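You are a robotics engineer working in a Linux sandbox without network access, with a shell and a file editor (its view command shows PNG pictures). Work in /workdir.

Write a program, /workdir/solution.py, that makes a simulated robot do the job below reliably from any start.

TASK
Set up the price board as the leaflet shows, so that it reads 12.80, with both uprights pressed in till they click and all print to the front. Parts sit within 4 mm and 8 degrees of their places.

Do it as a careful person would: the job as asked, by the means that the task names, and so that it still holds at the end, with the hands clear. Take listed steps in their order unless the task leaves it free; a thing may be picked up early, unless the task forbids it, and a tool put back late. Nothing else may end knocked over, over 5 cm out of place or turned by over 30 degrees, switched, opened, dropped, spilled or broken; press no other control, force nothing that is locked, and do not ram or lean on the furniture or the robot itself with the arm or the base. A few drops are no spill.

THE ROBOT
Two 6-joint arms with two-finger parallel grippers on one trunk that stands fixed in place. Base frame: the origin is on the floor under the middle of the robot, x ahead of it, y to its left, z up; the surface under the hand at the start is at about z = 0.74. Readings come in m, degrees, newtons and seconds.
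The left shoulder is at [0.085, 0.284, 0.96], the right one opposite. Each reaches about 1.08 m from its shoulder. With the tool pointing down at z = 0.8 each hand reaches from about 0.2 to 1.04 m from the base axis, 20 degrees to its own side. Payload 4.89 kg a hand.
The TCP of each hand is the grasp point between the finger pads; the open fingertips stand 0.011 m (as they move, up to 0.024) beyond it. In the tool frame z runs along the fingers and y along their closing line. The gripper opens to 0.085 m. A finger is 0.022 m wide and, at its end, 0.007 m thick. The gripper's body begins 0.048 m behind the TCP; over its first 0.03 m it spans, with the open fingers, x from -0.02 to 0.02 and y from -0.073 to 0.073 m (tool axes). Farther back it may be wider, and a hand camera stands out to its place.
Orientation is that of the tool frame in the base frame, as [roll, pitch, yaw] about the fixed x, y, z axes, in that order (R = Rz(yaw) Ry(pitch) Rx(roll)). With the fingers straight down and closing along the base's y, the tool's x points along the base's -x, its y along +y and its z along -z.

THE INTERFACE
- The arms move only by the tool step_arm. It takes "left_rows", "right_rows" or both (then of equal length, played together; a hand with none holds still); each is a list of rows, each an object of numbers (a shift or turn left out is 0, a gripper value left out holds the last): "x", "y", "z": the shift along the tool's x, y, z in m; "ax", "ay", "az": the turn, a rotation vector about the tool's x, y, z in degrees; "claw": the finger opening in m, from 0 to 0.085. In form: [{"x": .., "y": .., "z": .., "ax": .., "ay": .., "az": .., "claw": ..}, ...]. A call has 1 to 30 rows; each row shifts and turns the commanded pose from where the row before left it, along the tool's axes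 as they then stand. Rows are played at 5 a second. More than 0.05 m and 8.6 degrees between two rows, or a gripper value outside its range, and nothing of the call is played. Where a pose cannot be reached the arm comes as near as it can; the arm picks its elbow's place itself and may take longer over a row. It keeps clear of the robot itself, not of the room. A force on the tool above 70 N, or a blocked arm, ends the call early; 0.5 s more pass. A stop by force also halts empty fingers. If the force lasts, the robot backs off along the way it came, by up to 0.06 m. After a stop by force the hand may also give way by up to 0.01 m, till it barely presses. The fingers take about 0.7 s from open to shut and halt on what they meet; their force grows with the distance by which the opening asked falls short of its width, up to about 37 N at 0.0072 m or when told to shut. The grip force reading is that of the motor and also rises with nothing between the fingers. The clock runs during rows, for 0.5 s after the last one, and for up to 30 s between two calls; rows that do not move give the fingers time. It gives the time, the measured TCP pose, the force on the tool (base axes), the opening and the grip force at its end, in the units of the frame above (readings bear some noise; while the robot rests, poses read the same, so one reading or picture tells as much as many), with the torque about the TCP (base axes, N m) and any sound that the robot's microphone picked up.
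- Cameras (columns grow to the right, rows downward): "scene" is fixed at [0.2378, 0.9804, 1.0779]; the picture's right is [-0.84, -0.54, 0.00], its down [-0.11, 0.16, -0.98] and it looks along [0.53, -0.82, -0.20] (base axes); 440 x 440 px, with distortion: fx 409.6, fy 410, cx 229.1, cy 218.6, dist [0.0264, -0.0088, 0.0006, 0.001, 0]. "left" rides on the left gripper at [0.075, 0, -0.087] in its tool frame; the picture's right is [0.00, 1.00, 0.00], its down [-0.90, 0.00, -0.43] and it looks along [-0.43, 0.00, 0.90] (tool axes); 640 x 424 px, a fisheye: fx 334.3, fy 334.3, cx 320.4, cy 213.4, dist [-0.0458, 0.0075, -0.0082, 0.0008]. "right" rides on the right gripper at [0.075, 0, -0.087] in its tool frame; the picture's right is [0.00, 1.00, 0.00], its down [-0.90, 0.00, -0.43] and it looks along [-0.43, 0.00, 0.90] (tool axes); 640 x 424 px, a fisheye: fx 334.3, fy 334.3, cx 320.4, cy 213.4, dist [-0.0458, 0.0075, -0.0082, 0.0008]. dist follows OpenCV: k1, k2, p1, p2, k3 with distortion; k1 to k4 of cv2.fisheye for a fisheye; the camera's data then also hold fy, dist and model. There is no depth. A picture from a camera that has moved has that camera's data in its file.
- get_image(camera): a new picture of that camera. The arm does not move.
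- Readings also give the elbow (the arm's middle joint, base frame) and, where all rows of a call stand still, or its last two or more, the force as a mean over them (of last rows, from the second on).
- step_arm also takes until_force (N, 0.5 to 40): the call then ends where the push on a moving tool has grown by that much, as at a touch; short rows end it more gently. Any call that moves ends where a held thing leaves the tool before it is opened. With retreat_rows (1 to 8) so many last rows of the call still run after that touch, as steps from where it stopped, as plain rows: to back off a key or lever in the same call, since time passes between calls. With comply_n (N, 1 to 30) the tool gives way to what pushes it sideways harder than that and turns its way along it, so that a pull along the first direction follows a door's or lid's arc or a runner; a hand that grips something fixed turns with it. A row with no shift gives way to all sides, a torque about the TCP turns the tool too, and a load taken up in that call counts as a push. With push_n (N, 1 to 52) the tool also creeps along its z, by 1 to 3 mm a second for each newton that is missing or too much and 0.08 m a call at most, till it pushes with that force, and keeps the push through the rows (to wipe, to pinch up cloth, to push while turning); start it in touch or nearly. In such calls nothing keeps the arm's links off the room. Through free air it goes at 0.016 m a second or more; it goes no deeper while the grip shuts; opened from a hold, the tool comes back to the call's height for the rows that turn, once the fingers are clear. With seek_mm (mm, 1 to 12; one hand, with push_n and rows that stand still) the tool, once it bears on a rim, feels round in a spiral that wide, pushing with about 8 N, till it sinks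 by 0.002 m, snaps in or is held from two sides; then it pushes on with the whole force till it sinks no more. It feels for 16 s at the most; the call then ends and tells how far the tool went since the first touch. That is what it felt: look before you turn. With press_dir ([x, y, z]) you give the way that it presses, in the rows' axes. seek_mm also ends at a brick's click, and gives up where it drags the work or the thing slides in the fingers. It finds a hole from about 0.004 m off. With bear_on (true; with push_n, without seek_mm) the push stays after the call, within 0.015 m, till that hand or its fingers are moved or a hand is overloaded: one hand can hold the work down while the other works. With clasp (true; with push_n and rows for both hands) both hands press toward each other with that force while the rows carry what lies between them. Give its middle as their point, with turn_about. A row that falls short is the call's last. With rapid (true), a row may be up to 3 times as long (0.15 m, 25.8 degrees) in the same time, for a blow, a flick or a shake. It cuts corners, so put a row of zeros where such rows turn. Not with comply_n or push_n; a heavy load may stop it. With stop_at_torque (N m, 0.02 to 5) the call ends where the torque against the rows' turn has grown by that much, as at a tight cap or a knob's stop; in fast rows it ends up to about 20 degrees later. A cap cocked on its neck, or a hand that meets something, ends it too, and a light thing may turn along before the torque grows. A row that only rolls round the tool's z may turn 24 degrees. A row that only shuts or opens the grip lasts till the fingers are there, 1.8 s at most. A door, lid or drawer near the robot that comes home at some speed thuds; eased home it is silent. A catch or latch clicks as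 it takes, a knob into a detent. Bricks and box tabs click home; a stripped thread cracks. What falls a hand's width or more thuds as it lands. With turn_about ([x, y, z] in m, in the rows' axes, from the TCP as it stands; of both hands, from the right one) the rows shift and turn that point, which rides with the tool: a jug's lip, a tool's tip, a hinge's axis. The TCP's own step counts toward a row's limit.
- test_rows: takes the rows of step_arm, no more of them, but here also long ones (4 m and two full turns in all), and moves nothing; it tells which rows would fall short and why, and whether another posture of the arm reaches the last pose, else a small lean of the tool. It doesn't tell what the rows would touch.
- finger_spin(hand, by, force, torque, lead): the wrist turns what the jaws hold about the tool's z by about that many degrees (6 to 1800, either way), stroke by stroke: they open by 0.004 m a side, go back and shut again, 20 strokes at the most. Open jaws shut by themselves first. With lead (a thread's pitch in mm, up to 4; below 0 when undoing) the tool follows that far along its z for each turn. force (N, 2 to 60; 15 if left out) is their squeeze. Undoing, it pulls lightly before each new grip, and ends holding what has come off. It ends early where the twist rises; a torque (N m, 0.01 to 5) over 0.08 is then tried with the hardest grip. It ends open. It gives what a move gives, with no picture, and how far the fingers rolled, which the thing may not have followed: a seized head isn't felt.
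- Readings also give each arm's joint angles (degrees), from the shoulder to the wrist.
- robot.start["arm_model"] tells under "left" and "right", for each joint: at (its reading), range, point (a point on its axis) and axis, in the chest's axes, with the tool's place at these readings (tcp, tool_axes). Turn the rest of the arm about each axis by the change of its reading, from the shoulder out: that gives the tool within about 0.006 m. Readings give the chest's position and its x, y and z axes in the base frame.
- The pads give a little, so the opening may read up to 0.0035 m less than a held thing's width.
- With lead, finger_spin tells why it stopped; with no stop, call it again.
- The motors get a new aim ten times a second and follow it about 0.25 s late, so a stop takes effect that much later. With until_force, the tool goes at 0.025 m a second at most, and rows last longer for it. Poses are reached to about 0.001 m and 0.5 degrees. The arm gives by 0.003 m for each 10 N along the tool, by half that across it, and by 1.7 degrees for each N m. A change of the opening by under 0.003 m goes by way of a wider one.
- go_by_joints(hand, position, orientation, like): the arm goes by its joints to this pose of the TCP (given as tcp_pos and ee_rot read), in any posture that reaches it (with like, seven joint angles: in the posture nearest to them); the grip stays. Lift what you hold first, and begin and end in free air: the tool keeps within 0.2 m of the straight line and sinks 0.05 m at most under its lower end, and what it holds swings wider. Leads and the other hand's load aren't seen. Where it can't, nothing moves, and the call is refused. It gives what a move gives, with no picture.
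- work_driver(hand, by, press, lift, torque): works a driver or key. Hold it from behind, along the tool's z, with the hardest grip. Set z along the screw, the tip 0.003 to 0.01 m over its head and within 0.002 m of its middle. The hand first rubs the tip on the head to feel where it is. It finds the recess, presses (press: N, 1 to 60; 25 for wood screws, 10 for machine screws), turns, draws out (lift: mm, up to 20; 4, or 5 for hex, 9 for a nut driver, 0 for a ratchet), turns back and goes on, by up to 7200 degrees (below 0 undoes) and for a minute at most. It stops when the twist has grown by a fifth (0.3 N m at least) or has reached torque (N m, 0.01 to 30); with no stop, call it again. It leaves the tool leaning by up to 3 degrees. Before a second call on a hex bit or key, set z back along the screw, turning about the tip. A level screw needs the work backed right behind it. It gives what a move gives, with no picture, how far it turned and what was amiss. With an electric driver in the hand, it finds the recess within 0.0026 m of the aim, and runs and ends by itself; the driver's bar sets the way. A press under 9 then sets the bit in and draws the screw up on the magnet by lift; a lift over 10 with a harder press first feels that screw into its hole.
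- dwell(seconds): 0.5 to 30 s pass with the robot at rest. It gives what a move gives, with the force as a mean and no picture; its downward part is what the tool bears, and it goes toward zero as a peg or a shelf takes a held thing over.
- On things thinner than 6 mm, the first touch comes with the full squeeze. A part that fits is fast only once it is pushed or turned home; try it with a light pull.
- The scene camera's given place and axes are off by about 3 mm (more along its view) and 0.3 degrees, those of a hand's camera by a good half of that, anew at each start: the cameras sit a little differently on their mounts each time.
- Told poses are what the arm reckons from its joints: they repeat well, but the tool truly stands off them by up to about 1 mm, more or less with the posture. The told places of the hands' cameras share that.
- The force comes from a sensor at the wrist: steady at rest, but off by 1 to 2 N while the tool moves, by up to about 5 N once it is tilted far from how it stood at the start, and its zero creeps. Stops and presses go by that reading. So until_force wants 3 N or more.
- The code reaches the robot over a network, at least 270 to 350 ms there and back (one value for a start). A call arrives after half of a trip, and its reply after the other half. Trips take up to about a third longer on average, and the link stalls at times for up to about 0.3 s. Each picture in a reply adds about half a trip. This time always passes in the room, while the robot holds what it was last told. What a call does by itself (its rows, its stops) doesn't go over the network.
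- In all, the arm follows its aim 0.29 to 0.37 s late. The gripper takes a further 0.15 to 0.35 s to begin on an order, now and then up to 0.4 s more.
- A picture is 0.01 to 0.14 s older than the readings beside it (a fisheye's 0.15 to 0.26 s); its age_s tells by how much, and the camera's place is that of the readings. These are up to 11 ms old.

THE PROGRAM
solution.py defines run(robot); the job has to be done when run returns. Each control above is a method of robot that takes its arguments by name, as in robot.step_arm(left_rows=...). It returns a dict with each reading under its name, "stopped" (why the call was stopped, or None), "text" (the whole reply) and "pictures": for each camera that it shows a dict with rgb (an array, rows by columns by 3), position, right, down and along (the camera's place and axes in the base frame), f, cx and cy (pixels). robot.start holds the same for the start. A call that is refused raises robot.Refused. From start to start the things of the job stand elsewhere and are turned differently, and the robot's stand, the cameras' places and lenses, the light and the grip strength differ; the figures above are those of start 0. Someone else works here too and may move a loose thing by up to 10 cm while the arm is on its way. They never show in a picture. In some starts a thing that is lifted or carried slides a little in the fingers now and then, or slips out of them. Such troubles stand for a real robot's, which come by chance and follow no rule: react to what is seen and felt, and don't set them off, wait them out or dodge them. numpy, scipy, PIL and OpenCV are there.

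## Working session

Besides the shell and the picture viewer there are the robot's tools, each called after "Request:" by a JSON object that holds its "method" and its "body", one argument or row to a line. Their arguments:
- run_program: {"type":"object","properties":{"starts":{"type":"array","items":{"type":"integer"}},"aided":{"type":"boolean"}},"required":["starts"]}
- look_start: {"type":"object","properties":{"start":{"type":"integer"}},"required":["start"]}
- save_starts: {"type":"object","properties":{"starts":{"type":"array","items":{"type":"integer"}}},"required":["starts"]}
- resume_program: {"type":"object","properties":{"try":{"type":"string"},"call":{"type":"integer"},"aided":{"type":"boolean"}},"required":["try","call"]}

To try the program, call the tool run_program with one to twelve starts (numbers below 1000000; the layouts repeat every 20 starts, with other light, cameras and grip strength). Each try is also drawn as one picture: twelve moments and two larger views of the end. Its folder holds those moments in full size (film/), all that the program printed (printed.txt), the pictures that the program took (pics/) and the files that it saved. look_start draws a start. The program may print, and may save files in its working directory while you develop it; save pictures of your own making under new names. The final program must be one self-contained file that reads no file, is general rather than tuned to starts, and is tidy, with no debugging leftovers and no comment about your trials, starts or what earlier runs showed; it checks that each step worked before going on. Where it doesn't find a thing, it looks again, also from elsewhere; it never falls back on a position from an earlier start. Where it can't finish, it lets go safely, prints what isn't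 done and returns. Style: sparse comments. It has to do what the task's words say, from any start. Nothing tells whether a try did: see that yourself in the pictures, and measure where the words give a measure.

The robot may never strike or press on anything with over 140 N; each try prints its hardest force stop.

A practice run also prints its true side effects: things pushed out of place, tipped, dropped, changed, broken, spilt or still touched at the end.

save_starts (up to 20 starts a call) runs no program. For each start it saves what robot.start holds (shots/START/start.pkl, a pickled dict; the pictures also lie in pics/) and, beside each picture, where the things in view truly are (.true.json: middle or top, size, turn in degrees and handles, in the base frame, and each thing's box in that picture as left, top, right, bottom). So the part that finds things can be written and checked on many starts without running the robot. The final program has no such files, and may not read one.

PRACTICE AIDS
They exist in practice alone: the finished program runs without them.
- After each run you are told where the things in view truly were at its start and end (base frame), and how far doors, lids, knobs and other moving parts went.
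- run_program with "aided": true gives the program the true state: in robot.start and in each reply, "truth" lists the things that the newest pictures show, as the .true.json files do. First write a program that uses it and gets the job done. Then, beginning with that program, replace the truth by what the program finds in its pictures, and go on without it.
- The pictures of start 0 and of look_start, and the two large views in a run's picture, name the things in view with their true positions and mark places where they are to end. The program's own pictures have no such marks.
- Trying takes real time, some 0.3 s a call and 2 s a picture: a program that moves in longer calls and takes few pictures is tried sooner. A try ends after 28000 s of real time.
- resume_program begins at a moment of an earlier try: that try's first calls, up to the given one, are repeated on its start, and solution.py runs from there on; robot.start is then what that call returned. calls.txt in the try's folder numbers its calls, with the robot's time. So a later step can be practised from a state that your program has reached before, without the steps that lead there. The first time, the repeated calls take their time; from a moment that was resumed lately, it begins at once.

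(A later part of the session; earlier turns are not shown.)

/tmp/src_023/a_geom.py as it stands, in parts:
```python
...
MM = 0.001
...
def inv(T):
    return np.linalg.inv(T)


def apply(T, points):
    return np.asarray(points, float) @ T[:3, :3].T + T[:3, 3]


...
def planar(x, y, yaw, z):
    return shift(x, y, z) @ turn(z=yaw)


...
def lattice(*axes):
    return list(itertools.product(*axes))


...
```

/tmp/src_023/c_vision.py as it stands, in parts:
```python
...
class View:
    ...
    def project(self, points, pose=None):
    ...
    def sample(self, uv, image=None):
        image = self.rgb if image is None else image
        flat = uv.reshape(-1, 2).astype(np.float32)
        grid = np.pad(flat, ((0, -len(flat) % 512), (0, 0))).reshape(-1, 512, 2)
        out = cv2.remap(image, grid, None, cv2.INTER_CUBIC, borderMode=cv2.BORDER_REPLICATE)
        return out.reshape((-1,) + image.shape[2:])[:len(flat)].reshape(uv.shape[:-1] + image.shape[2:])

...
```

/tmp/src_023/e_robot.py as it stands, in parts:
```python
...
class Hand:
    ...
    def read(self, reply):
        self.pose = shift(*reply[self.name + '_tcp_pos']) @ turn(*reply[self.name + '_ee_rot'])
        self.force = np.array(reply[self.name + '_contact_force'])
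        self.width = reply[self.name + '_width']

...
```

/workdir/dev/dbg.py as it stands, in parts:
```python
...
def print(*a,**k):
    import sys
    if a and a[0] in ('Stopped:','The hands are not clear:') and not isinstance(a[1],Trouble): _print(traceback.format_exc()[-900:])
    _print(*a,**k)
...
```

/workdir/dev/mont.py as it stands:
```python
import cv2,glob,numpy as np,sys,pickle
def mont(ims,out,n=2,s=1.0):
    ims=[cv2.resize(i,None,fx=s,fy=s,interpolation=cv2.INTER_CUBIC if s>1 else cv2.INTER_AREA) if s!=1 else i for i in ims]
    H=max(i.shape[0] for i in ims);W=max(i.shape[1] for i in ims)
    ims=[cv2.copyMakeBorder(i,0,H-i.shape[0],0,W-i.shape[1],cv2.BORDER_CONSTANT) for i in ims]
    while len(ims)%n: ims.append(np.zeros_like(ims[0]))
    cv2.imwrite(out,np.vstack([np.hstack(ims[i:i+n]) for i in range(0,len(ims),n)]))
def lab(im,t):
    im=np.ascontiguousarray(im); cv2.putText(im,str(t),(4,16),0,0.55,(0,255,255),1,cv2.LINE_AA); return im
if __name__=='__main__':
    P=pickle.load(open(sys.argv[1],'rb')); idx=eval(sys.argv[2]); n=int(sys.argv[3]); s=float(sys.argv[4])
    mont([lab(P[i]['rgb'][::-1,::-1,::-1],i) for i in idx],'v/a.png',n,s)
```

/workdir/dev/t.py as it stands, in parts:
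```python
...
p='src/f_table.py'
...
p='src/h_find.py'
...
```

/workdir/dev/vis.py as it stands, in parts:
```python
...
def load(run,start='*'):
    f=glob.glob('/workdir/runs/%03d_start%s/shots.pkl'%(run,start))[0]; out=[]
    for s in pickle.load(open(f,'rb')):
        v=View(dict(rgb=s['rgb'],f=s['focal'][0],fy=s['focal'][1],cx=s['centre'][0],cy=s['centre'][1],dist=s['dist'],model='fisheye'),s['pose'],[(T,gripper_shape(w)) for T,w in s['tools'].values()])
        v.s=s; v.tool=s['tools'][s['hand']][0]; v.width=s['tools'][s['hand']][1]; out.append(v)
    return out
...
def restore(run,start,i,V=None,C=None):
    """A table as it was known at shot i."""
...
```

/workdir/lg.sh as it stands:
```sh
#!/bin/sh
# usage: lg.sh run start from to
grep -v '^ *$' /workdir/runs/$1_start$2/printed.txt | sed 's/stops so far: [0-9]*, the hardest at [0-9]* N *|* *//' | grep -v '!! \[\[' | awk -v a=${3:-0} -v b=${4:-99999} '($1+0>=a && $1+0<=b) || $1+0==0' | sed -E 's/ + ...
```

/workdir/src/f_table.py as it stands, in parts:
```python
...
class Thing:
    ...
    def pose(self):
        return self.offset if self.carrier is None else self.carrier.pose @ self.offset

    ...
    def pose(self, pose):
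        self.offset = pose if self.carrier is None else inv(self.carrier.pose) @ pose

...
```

```bash
cd /workdir; ./lg.sh 025 166 | awk '/PART offer/{f=1} f' | cut -c1-140 | head -40; for s in 109 139; do echo == $s; ./lg.sh 025 $s | grep -v -E 'heard: snap|bring -5 True|close True|PART|^ ?[0-9]+ base' | awk '!/ sight/ || /MOVED/' | cut -c1-140| head -16; done
```

```text
 654 PART offer panel call 328
 687 close True right w 4.1/4.0 c y d [0.0 0.0 -1.0] [0.0 0.0 33.2] world [-0.0 -0.0 -1.0] off [-0.2 0.0 -0.0]
 694 sight #137 ba 0.82/108 up 0.64/28 up 0.70/30 of 0.73/46 L0.82 at [0.3 -0.3 104.6 -0.1 0.8 -0.2]
 700 sight #139 ba 0.83/113 up 0.62/29 up 0.63/27 of 0.74/67 L0.83 at [0.0 0.3 68.7 0.2 -0.1 0.1]
 707 sight #141 ba 0.78/105 up 0.61/27 up 0.67/28 of 0.74/62 L0.85 MOVED [-0.8 0.3 0.4 0.1 4.4 0.3] at [-1.0 1.1 50.3 0.2 4.9 0.6]
 715 sight #143 ba 0.78/109 up 0.69/29 up 0.94/31 of 0.78/74 L0.83 at [-0.5 -1.4 103.8 0.3 0.5 -0.2]
 720 sight #145 ba 0.82/115 up 0.67/29 up 0.93/25 of 0.79/77 L0.85 at [0.2 0.9 70.8 0.4 -0.1 0.0]
 726 bring 47 True [-1.0 -0.0 57.8 0.2 0.6 0.1]
 726 sight #147 ba 0.84/120 up 0.73/30 up 0.91/31 of 0.90/84 L0.85 at [-1.0 -0.7 57.9 0.2 0.8 0.6]
 745 meet 2 0 [(array([886.9, 89.7, 1022.4]), array([0.1, -0.4, -0.9])), (array([898.1, 26.2, 929.8]), array([0.2, 0.3, -0.9]))] 0s
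 745 held #149 of 0.91/85 L-1.00 [17.8 -0.7 -5.5 -0.3 -4.4 0.3]
 771 meet 30 18 [(array([788.6, 134.4, 1069.4]), array([-0.3, -0.9, -0.2])), (array([757.9, 20.2, 1025.2]), array([0.6, 0.8, -0.2]))] 1s
 771 held #151 of 0.86/76 L-1.00 [-3.6 -0.4 -0.8 -0.1 1.9 0.2]
 780 close True left w 4.1/4.0 c y d [-0.5 0.0 0.9] [29.6 0.0 -2.4] world [-0.4 -0.9 -0.2] off [0.6 0.2 -0.2]
 800 meet 16 3 [(array([802.1, -7.8, 1030.5]), array([0.4, -0.9, -0.2])), (array([840.2, -101. , 1033.9]), array([-0.2, 0.8, -0.5]))] 1s
 800 held #153 of 0.89/95 L-1.00 [-16.4 -0.1 8.3 0.2 3.5 0.1]
 809 close True right w 4.1/4.0 c y d [-0.3 0.0 -1.0] [-10.1 0.0 33.8] world [-0.2 0.8 -0.5] off [0.9 -0.2 -0.4]
 827 sight #155 ba 0.83/73 up 0.68/30 up 0.63/26 of 0.77/48 L0.79 at [-1.1 -0.6 105.1 0.1 1.0 -0.4]
 833 sight #157 ba 0.79/80 up 0.66/29 up 0.68/27 of 0.76/67 L0.80 at [-1.1 0.7 68.3 0.3 -0.2 -0.1]
 839 sight #159 ba 0.84/76 up 0.62/25 up 0.60/24 of 0.73/60 L0.85 MOVED [-0.9 0.2 -0.7 0.2 4.7 0.3] at [-1.4 1.2 49.6 0.4 5.3 0.7]
 847 sight #161 ba 0.82/81 up 0.70/31 up 0.71/32 of 0.77/51 L0.80 at [-0.7 -0.2 104.7 0.0 0.7 -0.6]
 852 sight #163 ba 0.85/91 up 0.68/30 up 0.67/31 of 0.76/67 L0.79 at [-0.9 0.4 68.9 0.1 0.1 -0.2]
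 859 bring 47 True [-0.1 0.3 58.4 0.3 0.3 0.1]
 859 sight #165 ba 0.76/83 up 0.70/30 up 0.69/31 of 0.76/75 L0.83 at [-0.1 1.0 58.8 0.8 0.2 -0.3]
 868 sight #167 ba 0.83/98 up 0.74/29 up 0.84/27 of 0.78/73 L0.81 at [-0.4 -0.3 102.8 0.1 0.8 -0.5]
 873 sight #169 ba 0.84/105 up 0.72/28 up 0.88/30 of 0.85/81 L0.84 at [-0.0 -0.8 70.4 0.2 0.1 0.4]
 880 sight #171 ba 0.85/100 up 0.63/22 up 0.93/25 of 0.96/91 L0.83 MOVED [-1.2 0.5 -1.2 0.8 4.6 0.7] at [-1.5 1.5 50.2 1.0 5.0 0.7]
 888 sight #173 ba 0.82/85 up 0.68/30 up 0.67/32 of 0.80/63 L0.78 at [-0.4 -2.2 105.3 -0.9 0.9 -0.9]
 894 sight #175 ba 0.85/98 up 0.68/30 up 0.65/28 of 0.77/80 L0.79 at [-0.5 -0.1 68.6 0.3 0.1 -0.0]
 901 sight #177 ba 0.81/87 up 0.62/25 up 0.62/26 of 0.76/75 L0.84 MOVED [-0.7 0.2 -0.3 0.3 4.4 0.3] at [-1.0 1.4 50.2 0.3 5.1 0.6]
 907 sight #179 ba 0.79/93 up 0.68/30 up 0.64/29 of 0.79/59 L0.79 at [-0.2 -1.5 105.7 -0.0 0.9 -0.9]
 913 sight #181 ba 0.83/100 up 0.68/30 up 0.70/30 of 0.75/79 L0.80 at [-0.9 0.5 69.2 0.1 -0.0 0.2]
 920 sight #183 ba 0.82/89 up 0.68/27 up 0.63/26 of 0.82/79 L0.84 MOVED [-0.8 -0.0 -1.1 -0.0 5.1 0.1] at [-1.1 1.3 48.2 -0.1 5.7 0.4]
 942 meet 30 14 [(array([624.5, 43.9, 963.7]), array([0.3, -0.9, -0.1])), (array([670.7, -26.8, 998.5]), array([-0.5, 0.7, -0.4]))] 1s
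 942 held #185 of 0.84/95 L-1.00 [-0.3 -0.6 1.0 -0.2 -1.2 -0.2]
 951 close True left w 4.1/4.0 c y d [0.5 0.0 0.9] [18.4 0.0 -2.4] world [0.4 -0.9 -0.1] off [-0.1 -0.2 -0.4]
 974 meet 16 1 [(array([684.1, 172.5, 934.3]), array([0. , -1. , -0.2])), (array([688.8, 73.7, 981.5]), array([-0. , 1. , -0.3]))] 1s
 974 held #187 of 0.98/84 L-1.00 [0.5 0.4 -0.2 0.0 -0.7 -0.1]
 983 close True right w 4.1/4.0 c y d [0.0 0.0 -1.0] [0.0 0.0 40.2] world [-0.0 1.0 -0.3] off [-0.1 0.4 -0.6]
 994 sight #189 ba 0.80/119 up 0.62/28 up 0.89/25 of 0.75/63 L0.81 MOVED [-0.7 0.5 -1.2 0.2 2.5 -0.0] at [-0.3 1.5 101.7 0.3 2.6 -0.6]
== 109
 373 sight #74 ba 0.57/124 ti 0.74/32 L-1.00 MOVED [-0.2 -0.1 10.6 -0.2 0.8 0.4] at [-0.1 -0.2 16.8 -0.1 0.8 0.5]
 383 sight #76 ba 0.70/162 ti 0.74/39 L0.75 MOVED [0.2 0.5 -10.6 0.4 -0.6 -0.1] at [0.9 1.0 62.9 0.1 -0.9 -0.1]
 456 sight #91 ba 0.74/122 up 0.91/63 L-1.00 MOVED [0.2 0.1 2.4 0.4 0.1 0.1] at [1.0 0.7 39.7 0.4 0.0 -0.1]
 515 sight #102 ba 0.79/92 up 0.95/36 L-1.00 MOVED [-0.1 -3.7 1.9 -1.4 0.2 -0.0] at [-1.4 -3.9 148.4 -1.2 -0.0 -0.1]
 673 sight #136 ba 0.76/105 up 0.73/32 up 0.80/40 of 0.94/79 L0.79 MOVED [-0.8 0.7 0.1 0.6 3.2 0.1] at [-1.0 1.7 51.6 1.0 4.4 0.6]
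 695 bring 47 True [-1.2 0.2 57.9 0.2 0.7 -0.2]
 717 bring 47 True [-2.1 0.8 58.0 0.2 0.7 0.4]
 741 bring 47 True [0.7 1.2 56.0 0.4 -0.9 -0.4]
 741 sight #156 ba 0.82/107 up 0.70/33 up 0.81/38 of 0.96/94 L0.79 MOVED [0.2 0.5 0.3 0.5 -2.5 -0.3] at [0.9 1.5 56.2 1.0 -3.4 -0.7]
 763 bring 47 True [-2.3 1.5 51.6 0.1 0.2 -0.0]
 777 NOSIGHT #166 ba 0.74/107 up 0.73/33 up 0.97/36 of 0.27/39 L0.11 at [-4.0 2.5 37.9 0.8 0.3 0.2]
 781 NOSIGHT #168 ba 0.75/100 up 0.72/33 up 0.84/46 of 0.35/43 L0.10 at [-4.0 2.5 37.9 0.8 0.3 0.2]
 785 NOSIGHT #170 ba 0.75/108 up 0.69/31 up 0.97/36 of 0.28/40 L0.10 at [-4.0 2.5 37.9 0.8 0.3 0.2]
 827 pin #176 of 0.86/166 region 1.73 1.77 [694.2 59.6 847.8]
 827 found [694.2 59.6 847.8] up [-0.75, 0.16, -0.65] 12s
 827 recognise 0 [[], [0.79], [], [0.02]]
== 139
 120 sight #23 ba 0.83/239 un 0.73/35 L0.89 MOVED [-0.0 0.2 -0.1 3.0 -0.2 0.3] at [0.1 0.1 0.4 2.7 -0.3 0.3]
 178 bring -5 False [0.5 0.8 0.2 -0.1 0.3 0.4]
 288 sight #56 ba 0.76/223 ti 0.74/40 L-1.00 MOVED [1.7 -0.1 2.1 -0.3 -0.1 0.5] at [2.4 -0.2 65.8 -0.4 0.3 0.2]
 422 sight #84 ba 0.94/167 up 0.94/61 L-1.00 MOVED [-0.1 -2.4 2.4 -0.7 0.1 0.1] at [-0.4 -3.7 40.8 -0.9 -0.0 0.1]
 483 sight #97 ba 0.81/98 up 0.95/37 L-1.00 MOVED [-0.3 -2.3 1.4 -0.6 0.3 -0.0] at [-2.4 -1.5 149.4 -0.6 0.3 0.3]
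 502 bring -5 False [-0.4 0.1 -1.8 0.0 0.2 0.1]
 636 sight #129 ba 0.70/81 up 0.80/33 up 0.71/34 of 0.90/99 L0.79 MOVED [-1.0 -0.3 0.5 -0.1 6.1 -0.1] at [-0.9 -0.3 48.4 -0.4 6.2 0.1]
 658 sight #135 ba 0.73/105 up 0.89/34 up 1.00/25 of 0.93/99 L0.80 MOVED [-1.5 0.2 0.7 0.0 6.0 0.0] at [-1.2 0.2 48.2 0.2 6.2 -0.1]
 680 sight #141 ba 0.67/78 up 0.86/37 up 0.80/33 of 0.89/98 L0.81 MOVED [-1.2 -0.1 1.4 -0.1 5.8 -0.1] at [-1.2 0.4 49.4 0.1 6.0 -0.1]
 698 sight #147 ba 0.62/65 up 0.73/37 up 0.86/36 of 0.89/98 L0.81 MOVED [-1.3 -0.1 0.4 0.1 6.7 0.0] at [-1.9 -0.0 47.4 -0.1 6.9 -0.4]
 717 sight #153 ba 0.64/63 up 0.87/41 up 0.86/36 of 0.88/95 L0.81 MOVED [-1.2 0.1 0.6 -0.0 6.4 0.1] at [-1.8 0.2 47.7 0.1 6.7 0.1]
 740 meet 30 18 [(array([570. , 21.3, 930.7]), array([0.9, -0.4, -0.2])), (array([669.5, -22.9, 931.3]), array([0., 0., -1.]))] 0s
 740 held #155 of 0.93/67 L-1.00 [-3.3 0.3 1.9 -0.2 1.6 -0.2]
 769 meet 16 0 [(array([851.2, -136.5, 936.1]), array([0.1, -0.4, -0.9])), (array([867.2, -194.7, 966.8]), array([-0.1, 0.4, -0.9]))] 0s
 769 held #157 of 0.92/92 L-1.00 [4.1 0.1 -2.4 -0.0 -1.9 -0.1]
 784 meet 16 0 [(array([802.3, 45.2, 986. ]), array([0. , -0.5, -0.8])), (array([793.2, -9.9, 1028.8]), array([0.1, 0.3, -1. ]))] 0s
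```

```bash
cd /workdir && export OMP_NUM_THREADS=1 OPENBLAS_NUM_THREADS=1; cat > /tmp/a.py <<'E'
exec(open('/workdir/dev/vis.py').read())
ims=[]
def zoom(v,p,r=0.022,n=300):
    c=v.project(p); s=r*v.focal[0]/np.linalg.norm(p-v.pose[:3,3]); g=np.linspace(1,-1,n)*s
    im=v.sample(np.stack(np.meshgrid(c[0]+g,c[1]+g),-1))[:,:,::-1]; im=im/np.percentile(im,99)
    return np.ascontiguousarray((255*im.clip(0,1)**0.8).astype(np.uint8)),lambda q:tuple(np.round(((c-v.project(q))/s+1)*(n-1)/2).astype(int))
for st,ids in ((166,(139,141)),(139,(127,129)),(109,(134,136))):
    V=load(25,st); C=pickle.load(open('/workdir/runs/025_start%d/cases.pkl'%st,'rb'))
    for i in ids:
        rig,t,_=restore(25,st,i+2,V,C); off=t.offer_panel.offset; ups=[u.pose for u in t.uprights]; rig,t,_=restore(25,st,i,V,C); t.offer_panel.offset=off; P=t.offer_panel.pose
        for k,U in ((i,ups[1]),(i,ups[0]),(i+1,ups[1])):
            im,f=zoom(V[k],apply(U,(0,0,0.2)))
            for q in apply(U,lattice((-.01,.01),(-.007,.007),(0.2,))): cv2.circle(im,f(q),2,(0,255,0),-1)
            for q in apply(P,lattice((-.107,.107),(-.002,.002),(0,))): cv2.circle(im,f(q),2,(255,0,0),-1)
            ims.append(lab(im,'%d %d'%(st,k)))
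mont(ims,'/workdir/v/a.png',6,1)
E
python3 /tmp/a.py; ./lg.sh 025 139 | awk '/PART name/{f=1} f' | cut -c1-140 | head -14
```

```text
 508 PART name panel call 255
 540 close True right w 3.8/4.0 c y d [0.0 0.0 -1.0] [0.0 0.0 67.2] world [0.0 -0.0 -1.0] off [-0.8 -0.1 -0.3]
 547 sight #110 ba 0.73/87 up 0.85/51 up 0.79/56 na 0.94/87 L0.92 at [0.5 0.6 176.8 0.1 0.2 0.5]
 554 sight #112 ba 0.72/92 up 0.85/51 up 0.84/53 na 0.90/90 L0.93 at [-0.1 -1.2 143.9 0.0 0.2 0.1]
 561 sight #114 ba 0.79/101 up 0.84/49 up 0.74/51 na 0.82/96 L0.93 at [0.8 -1.4 120.9 0.1 -0.2 0.6]
 568 sight #116 ba 0.73/97 up 0.88/44 up 0.76/48 na 0.79/93 L0.92 at [-0.2 -0.8 100.2 0.3 -0.0 1.2]
 577 bring -5 True [0.2 -2.0 1.1 0.1 -0.0 0.4]
 583 sight #118 ba 0.78/97 up 0.77/37 up 0.79/56 na 0.80/103 L0.94 at [0.1 -3.3 1.7 0.6 0.1 1.0]
 583 PART offer panel call 289
 616 close True right w 3.8/4.0 c y d [0.0 0.0 -1.0] [0.0 0.0 33.2] world [0.0 -0.0 -1.0] off [-0.2 1.2 -0.5]
 624 sight #125 ba 0.72/91 up 0.85/35 up 0.85/34 of 0.75/66 L0.74 at [0.9 -1.5 103.3 -0.4 0.6 0.6]
 629 sight #127 ba 0.66/88 up 0.85/34 up 0.90/36 of 0.89/103 L0.78 at [0.0 0.1 68.9 0.4 -0.2 0.2]
 636 sight #129 ba 0.70/81 up 0.80/33 up 0.71/34 of 0.90/99 L0.79 MOVED [-1.0 -0.3 0.5 -0.1 6.1 -0.1] at [-0.9 -0.3 48.4 -0.4 6.2 0.1]
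 646 sight #131 ba 0.71/97 up 0.76/34 up 1.00/24 of 0.92/99 L0.78 at [-1.3 -1.1 102.3 -0.4 0.4 1.1]
```

View /workdir/v/a.png

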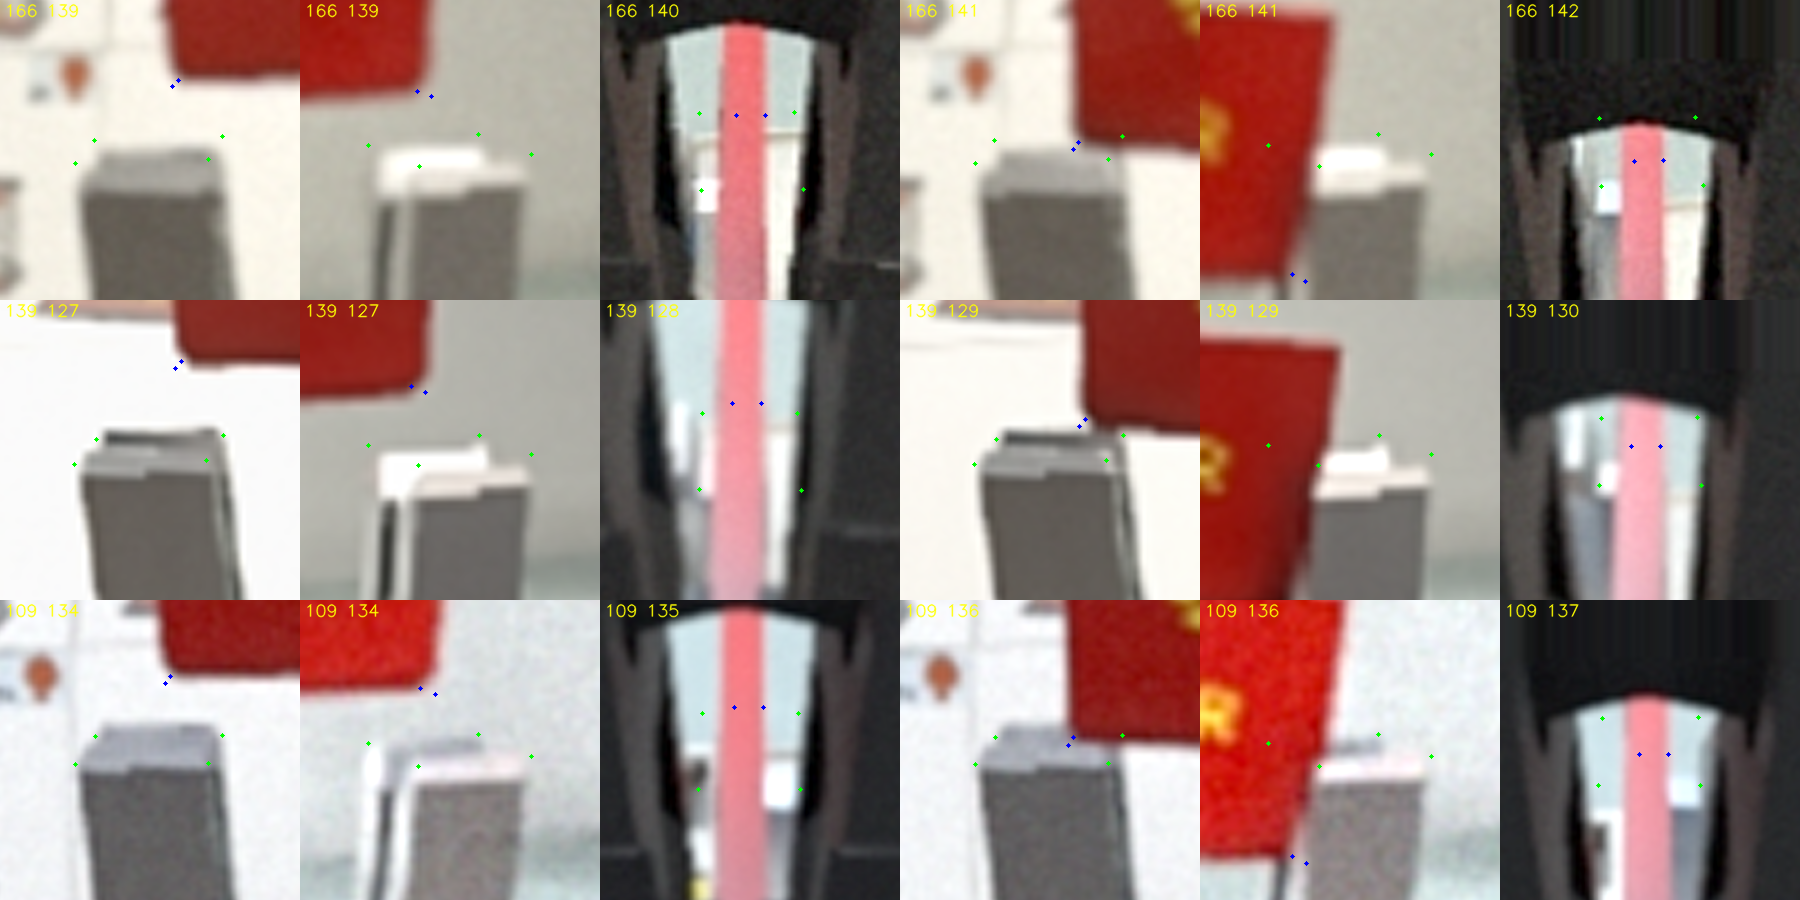

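```bash
cd /workdir && export OMP_NUM_THREADS=1 OPENBLAS_NUM_THREADS=1; cat > dev/up.py <<'E'
exec(open('/workdir/dev/vis.py').read())
TR={122:((808,-57),(814,167)),172:((689,-141),(696,83)),149:((703,-72),(708,152)),109:((707,-76),(712,148)),166:((788,-116),(785,108)),139:((733,-126),(730,98)),114:((701,-16),(705,208)),138:((696,-228),(702,-4))}
def frame(st):
    a,b=np.array(TR[st])*MM; d=a-b; return planar(*(a+b)/2,np.degrees(np.arctan2(d[1],d[0])),0.74)
if __name__=='__main__':
  for st in eval(sys.argv[1]):
    V=load(25,st); F=inv(frame(st)); last=None; n=0
    for i,v in enumerate(V):
        if v.s['tag'] not in ('sight name panel','sight offer panel','take name panel','take offer panel') or v.s['hand']!='right': continue
        th=v.s['things']; B=th[0][1]; U=[x[1] for x in th if x[0]=='upright']; P=[x[1] for x in th if x[0]==v.s['tag'].split(' ',1)[1]][0]
        if P is None: continue
        n+=1
        if n>11: break
        g=lambda T,p:' '.join('%5.1f'%x for x in (apply(F@T,np.array(p)*MM)/MM)[:2]-np.array([p[0] if T is B or T is P else 0,0]))
        print(st,i,v.s['tag'][:8],'| base L',g(B,(-112.2,35.4,0)),'R',g(B,(112.2,35.4,0)),'| top L',g(U[1],(0,0,195)),'R',g(U[0],(0,0,195)),'| panel L',g(P,(-107,0,0)),'R',g(P,(107,0,0)),'z %.0f'%((P[2,3]-.74)/MM))
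E
python3 dev/up.py "[139,166,109,114]"
```

```text
139 111 sight na | base L   0.3  -0.9 R   0.3  -0.5 | top L -111.7  -0.5 R 112.4   0.0 | panel L  -0.5   0.3 R  -0.5   0.8 z 261
139 113 sight na | base L   0.3  -0.5 R   0.3  -0.3 | top L -111.8   0.1 R 112.2  -0.6 | panel L   0.4  -0.6 R   0.4  -1.2 z 227
139 115 sight na | base L   0.3  -0.5 R   0.3  -0.2 | top L -112.0   0.4 R 112.3  -0.4 | panel L   0.6  -0.3 R   0.6  -1.2 z 204
139 117 sight na | base L   0.4  -0.9 R   0.4  -0.3 | top L -112.2   2.2 R 112.4  -0.5 | panel L  -0.1   0.6 R  -0.1  -0.4 z 183
139 119 sight na | base L   0.4  -0.9 R   0.4  -0.3 | top L -112.5   3.7 R 112.5  -0.4 | panel L   0.1   0.9 R   0.1  -1.7 z 84
139 126 sight of | base L   0.4  -1.0 R   0.4  -0.5 | top L -112.6   4.2 R 112.9   0.5 | panel L  -0.3   1.5 R  -0.3   0.5 z 261
139 128 sight of | base L   0.4  -0.4 R   0.4   0.2 | top L -112.7   4.0 R 112.5   0.1 | panel L  -0.1   3.9 R  -0.2   0.5 z 226
139 130 sight of | base L   0.5  -0.3 R   0.5   0.2 | top L -112.9   4.0 R 112.6   0.2 | panel L  -0.1   4.0 R  -0.1   0.6 z 205
139 132 sight of | base L   0.4  -0.3 R   0.4   0.1 | top L -113.0   4.4 R 112.5   0.2 | panel L  -0.7   2.2 R  -0.7   0.5 z 260
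139 134 sight of | base L   0.4  -0.6 R   0.4  -0.2 | top L -112.0   5.3 R 112.4  -0.6 | panel L  -0.3   4.0 R  -0.4  -1.6 z 227
139 136 sight of | base L   0.4  -0.6 R   0.4  -0.0 | top L -112.0   5.5 R 112.6  -0.3 | panel L   0.7   5.5 R   0.6  -0.1 z 205
166 123 sight na | base L  -0.1  -0.4 R  -0.1  -0.1 | top L -112.3  -0.6 R 111.9  -0.6 | panel L  -0.2  -0.6 R  -0.2  -0.8 z 258
166 125 sight na | base L   0.2  -0.0 R   0.2   0.5 | top L -111.5   0.0 R 110.7  -1.7 | panel L  -0.1   0.7 R  -0.1  -1.5 z 227
166 127 sight na | base L   0.2  -0.0 R   0.2   0.4 | top L -111.6   0.2 R 110.4  -1.9 | panel L  -0.4   0.9 R  -0.4  -0.8 z 204
166 129 sight na | base L   0.1  -0.2 R   0.1   0.3 | top L -111.6   0.4 R 110.2  -2.4 | panel L  -0.6   0.8 R  -0.6  -1.0 z 184
166 131 sight na | base L   0.1   0.0 R   0.1   0.5 | top L -111.6   0.4 R 110.3  -2.2 | panel L  -1.0   0.4 R  -1.0   0.2 z 84
166 138 sight of | base L  -0.2   0.1 R  -0.2   0.4 | top L -112.7   5.6 R 109.7  -2.2 | panel L  -2.1   5.0 R  -2.2  -2.7 z 262
166 140 sight of | base L   0.0   0.2 R   0.0   0.7 | top L -113.0   5.3 R 110.0  -2.0 | panel L  -0.7   5.0 R  -0.9  -1.8 z 227
166 142 sight of | base L  -0.0   0.3 R  -0.0   0.8 | top L -113.1   5.2 R 110.4  -1.9 | panel L  -1.6   5.3 R  -1.7  -0.6 z 207
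166 144 sight of | base L   0.0   0.3 R   0.0   0.8 | top L -113.2   5.2 R 110.1  -2.2 | panel L  -1.4   4.4 R  -1.5  -2.5 z 261
166 146 sight of | base L  -0.1   0.2 R  -0.1   0.7 | top L -112.1   6.4 R 110.2  -1.5 | panel L  -1.3   6.7 R  -1.4  -1.6 z 228
166 148 sight of | base L   0.1   0.5 R   0.1   1.0 | top L -111.9   6.3 R 109.5  -2.3 | panel L  -2.1   6.0 R  -2.3  -1.9 z 215
109 118 sight na | base L   0.2   0.8 R   0.2  -0.0 | top L -112.2   0.5 R 112.0  -0.9 | panel L  -1.0   0.2 R  -1.0  -1.7 z 260
109 120 sight na | base L   0.3   0.9 R   0.3  -0.2 | top L -111.8   0.8 R 112.1  -0.7 | panel L   0.2   0.7 R   0.2  -0.3 z 228
109 122 sight na | base L   0.3   1.0 R   0.3  -0.1 | top L -111.8   0.8 R 112.1  -0.6 | panel L   0.2   0.6 R   0.2  -1.3 z 204
109 124 sight na | base L   0.3   0.9 R   0.3  -0.1 | top L -111.8   0.9 R 112.2  -0.2 | panel L   0.9   1.3 R   0.9   0.3 z 184
109 126 sight na | base L   0.3   1.1 R   0.3   0.2 | top L -111.7   0.9 R 111.4  -1.4 | panel L   0.1   1.6 R   0.1  -0.1 z 85
109 133 sight of | base L   0.4   1.0 R   0.4   0.1 | top L -110.9  -3.9 R 111.3  -2.4 | panel L   0.1  -5.5 R   0.1  -3.0 z 262
109 135 sight of | base L   0.3   1.2 R   0.3   0.2 | top L -110.8  -4.0 R 111.4  -2.2 | panel L   0.1  -4.4 R   0.1  -2.0 z 227
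109 137 sight of | base L   0.4   1.3 R   0.4   0.2 | top L -110.8  -4.0 R 111.2  -2.6 | panel L  -0.3  -3.6 R  -0.4  -1.2 z 209
109 139 sight of | base L   0.3   1.3 R   0.3   0.2 | top L -111.0  -3.8 R 110.9  -3.1 | panel L  -0.2  -5.6 R  -0.2  -3.5 z 262
109 141 sight of | base L   0.7   1.4 R   0.7   0.3 | top L -111.7  -3.4 R 109.3  -4.5 | panel L  -1.4  -3.5 R  -1.4  -4.2 z 227
109 143 sight of | base L   0.4   1.3 R   0.4   0.2 | top L -111.9  -3.3 R 108.7  -4.7 | panel L  -2.8  -2.7 R  -2.9  -4.9 z 215
114 109 sight na | base L   0.0  -0.2 R   0.0  -0.7 | top L -112.4  -0.2 R 112.2  -0.7 | panel L  -0.6  -0.2 R  -0.6  -0.9 z 260
114 111 sight na | base L   0.2   0.3 R   0.2  -0.4 | top L -112.0   0.4 R 112.2  -0.6 | panel L   0.0   0.6 R   0.0  -0.9 z 228
114 113 sight na | base L   0.2   0.3 R   0.2  -0.3 | top L -112.0   0.8 R 112.2  -0.4 | panel L   0.0   0.8 R   0.0  -0.6 z 204
114 115 sight na | base L   0.2   0.2 R   0.2  -0.4 | top L -112.0   1.1 R 112.4  -0.2 | panel L  -0.2   0.3 R  -0.2  -0.6 z 184
114 117 sight na | base L   0.2   0.3 R   0.2  -0.4 | top L -112.0   1.4 R 112.5  -0.1 | panel L  -0.6   0.5 R  -0.6   0.1 z 84
114 124 sight of | base L   0.4  -0.3 R   0.4  -0.9 | top L -110.9  -5.4 R 112.6  -0.6 | panel L  -1.7  -6.9 R  -1.7  -2.7 z 261
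114 126 sight of | base L   0.4   0.2 R   0.4  -0.4 | top L -110.8  -4.6 R 112.6   0.0 | panel L   0.8  -4.7 R   0.8   0.5 z 226
114 128 sight of | base L   0.4   0.3 R   0.4  -0.4 | top L -110.8  -4.0 R 113.0   0.1 | panel L   0.4  -3.2 R   0.3   0.5 z 208
114 130 sight of | base L   0.4   0.3 R   0.4  -0.3 | top L -111.1  -3.6 R 112.7   0.2 | panel L  -1.8  -4.4 R  -1.8  -1.6 z 260
114 132 sight of | base L   0.6   0.5 R   0.6  -0.3 | top L -111.8  -3.3 R 113.1  -0.2 | panel L   0.5  -3.2 R   0.5   0.1 z 228
114 134 sight of | base L   0.5   0.5 R   0.5  -0.4 | top L -111.9  -2.8 R 113.0  -0.1 | panel L   1.0  -1.2 R   1.0  -0.1 z 205
```

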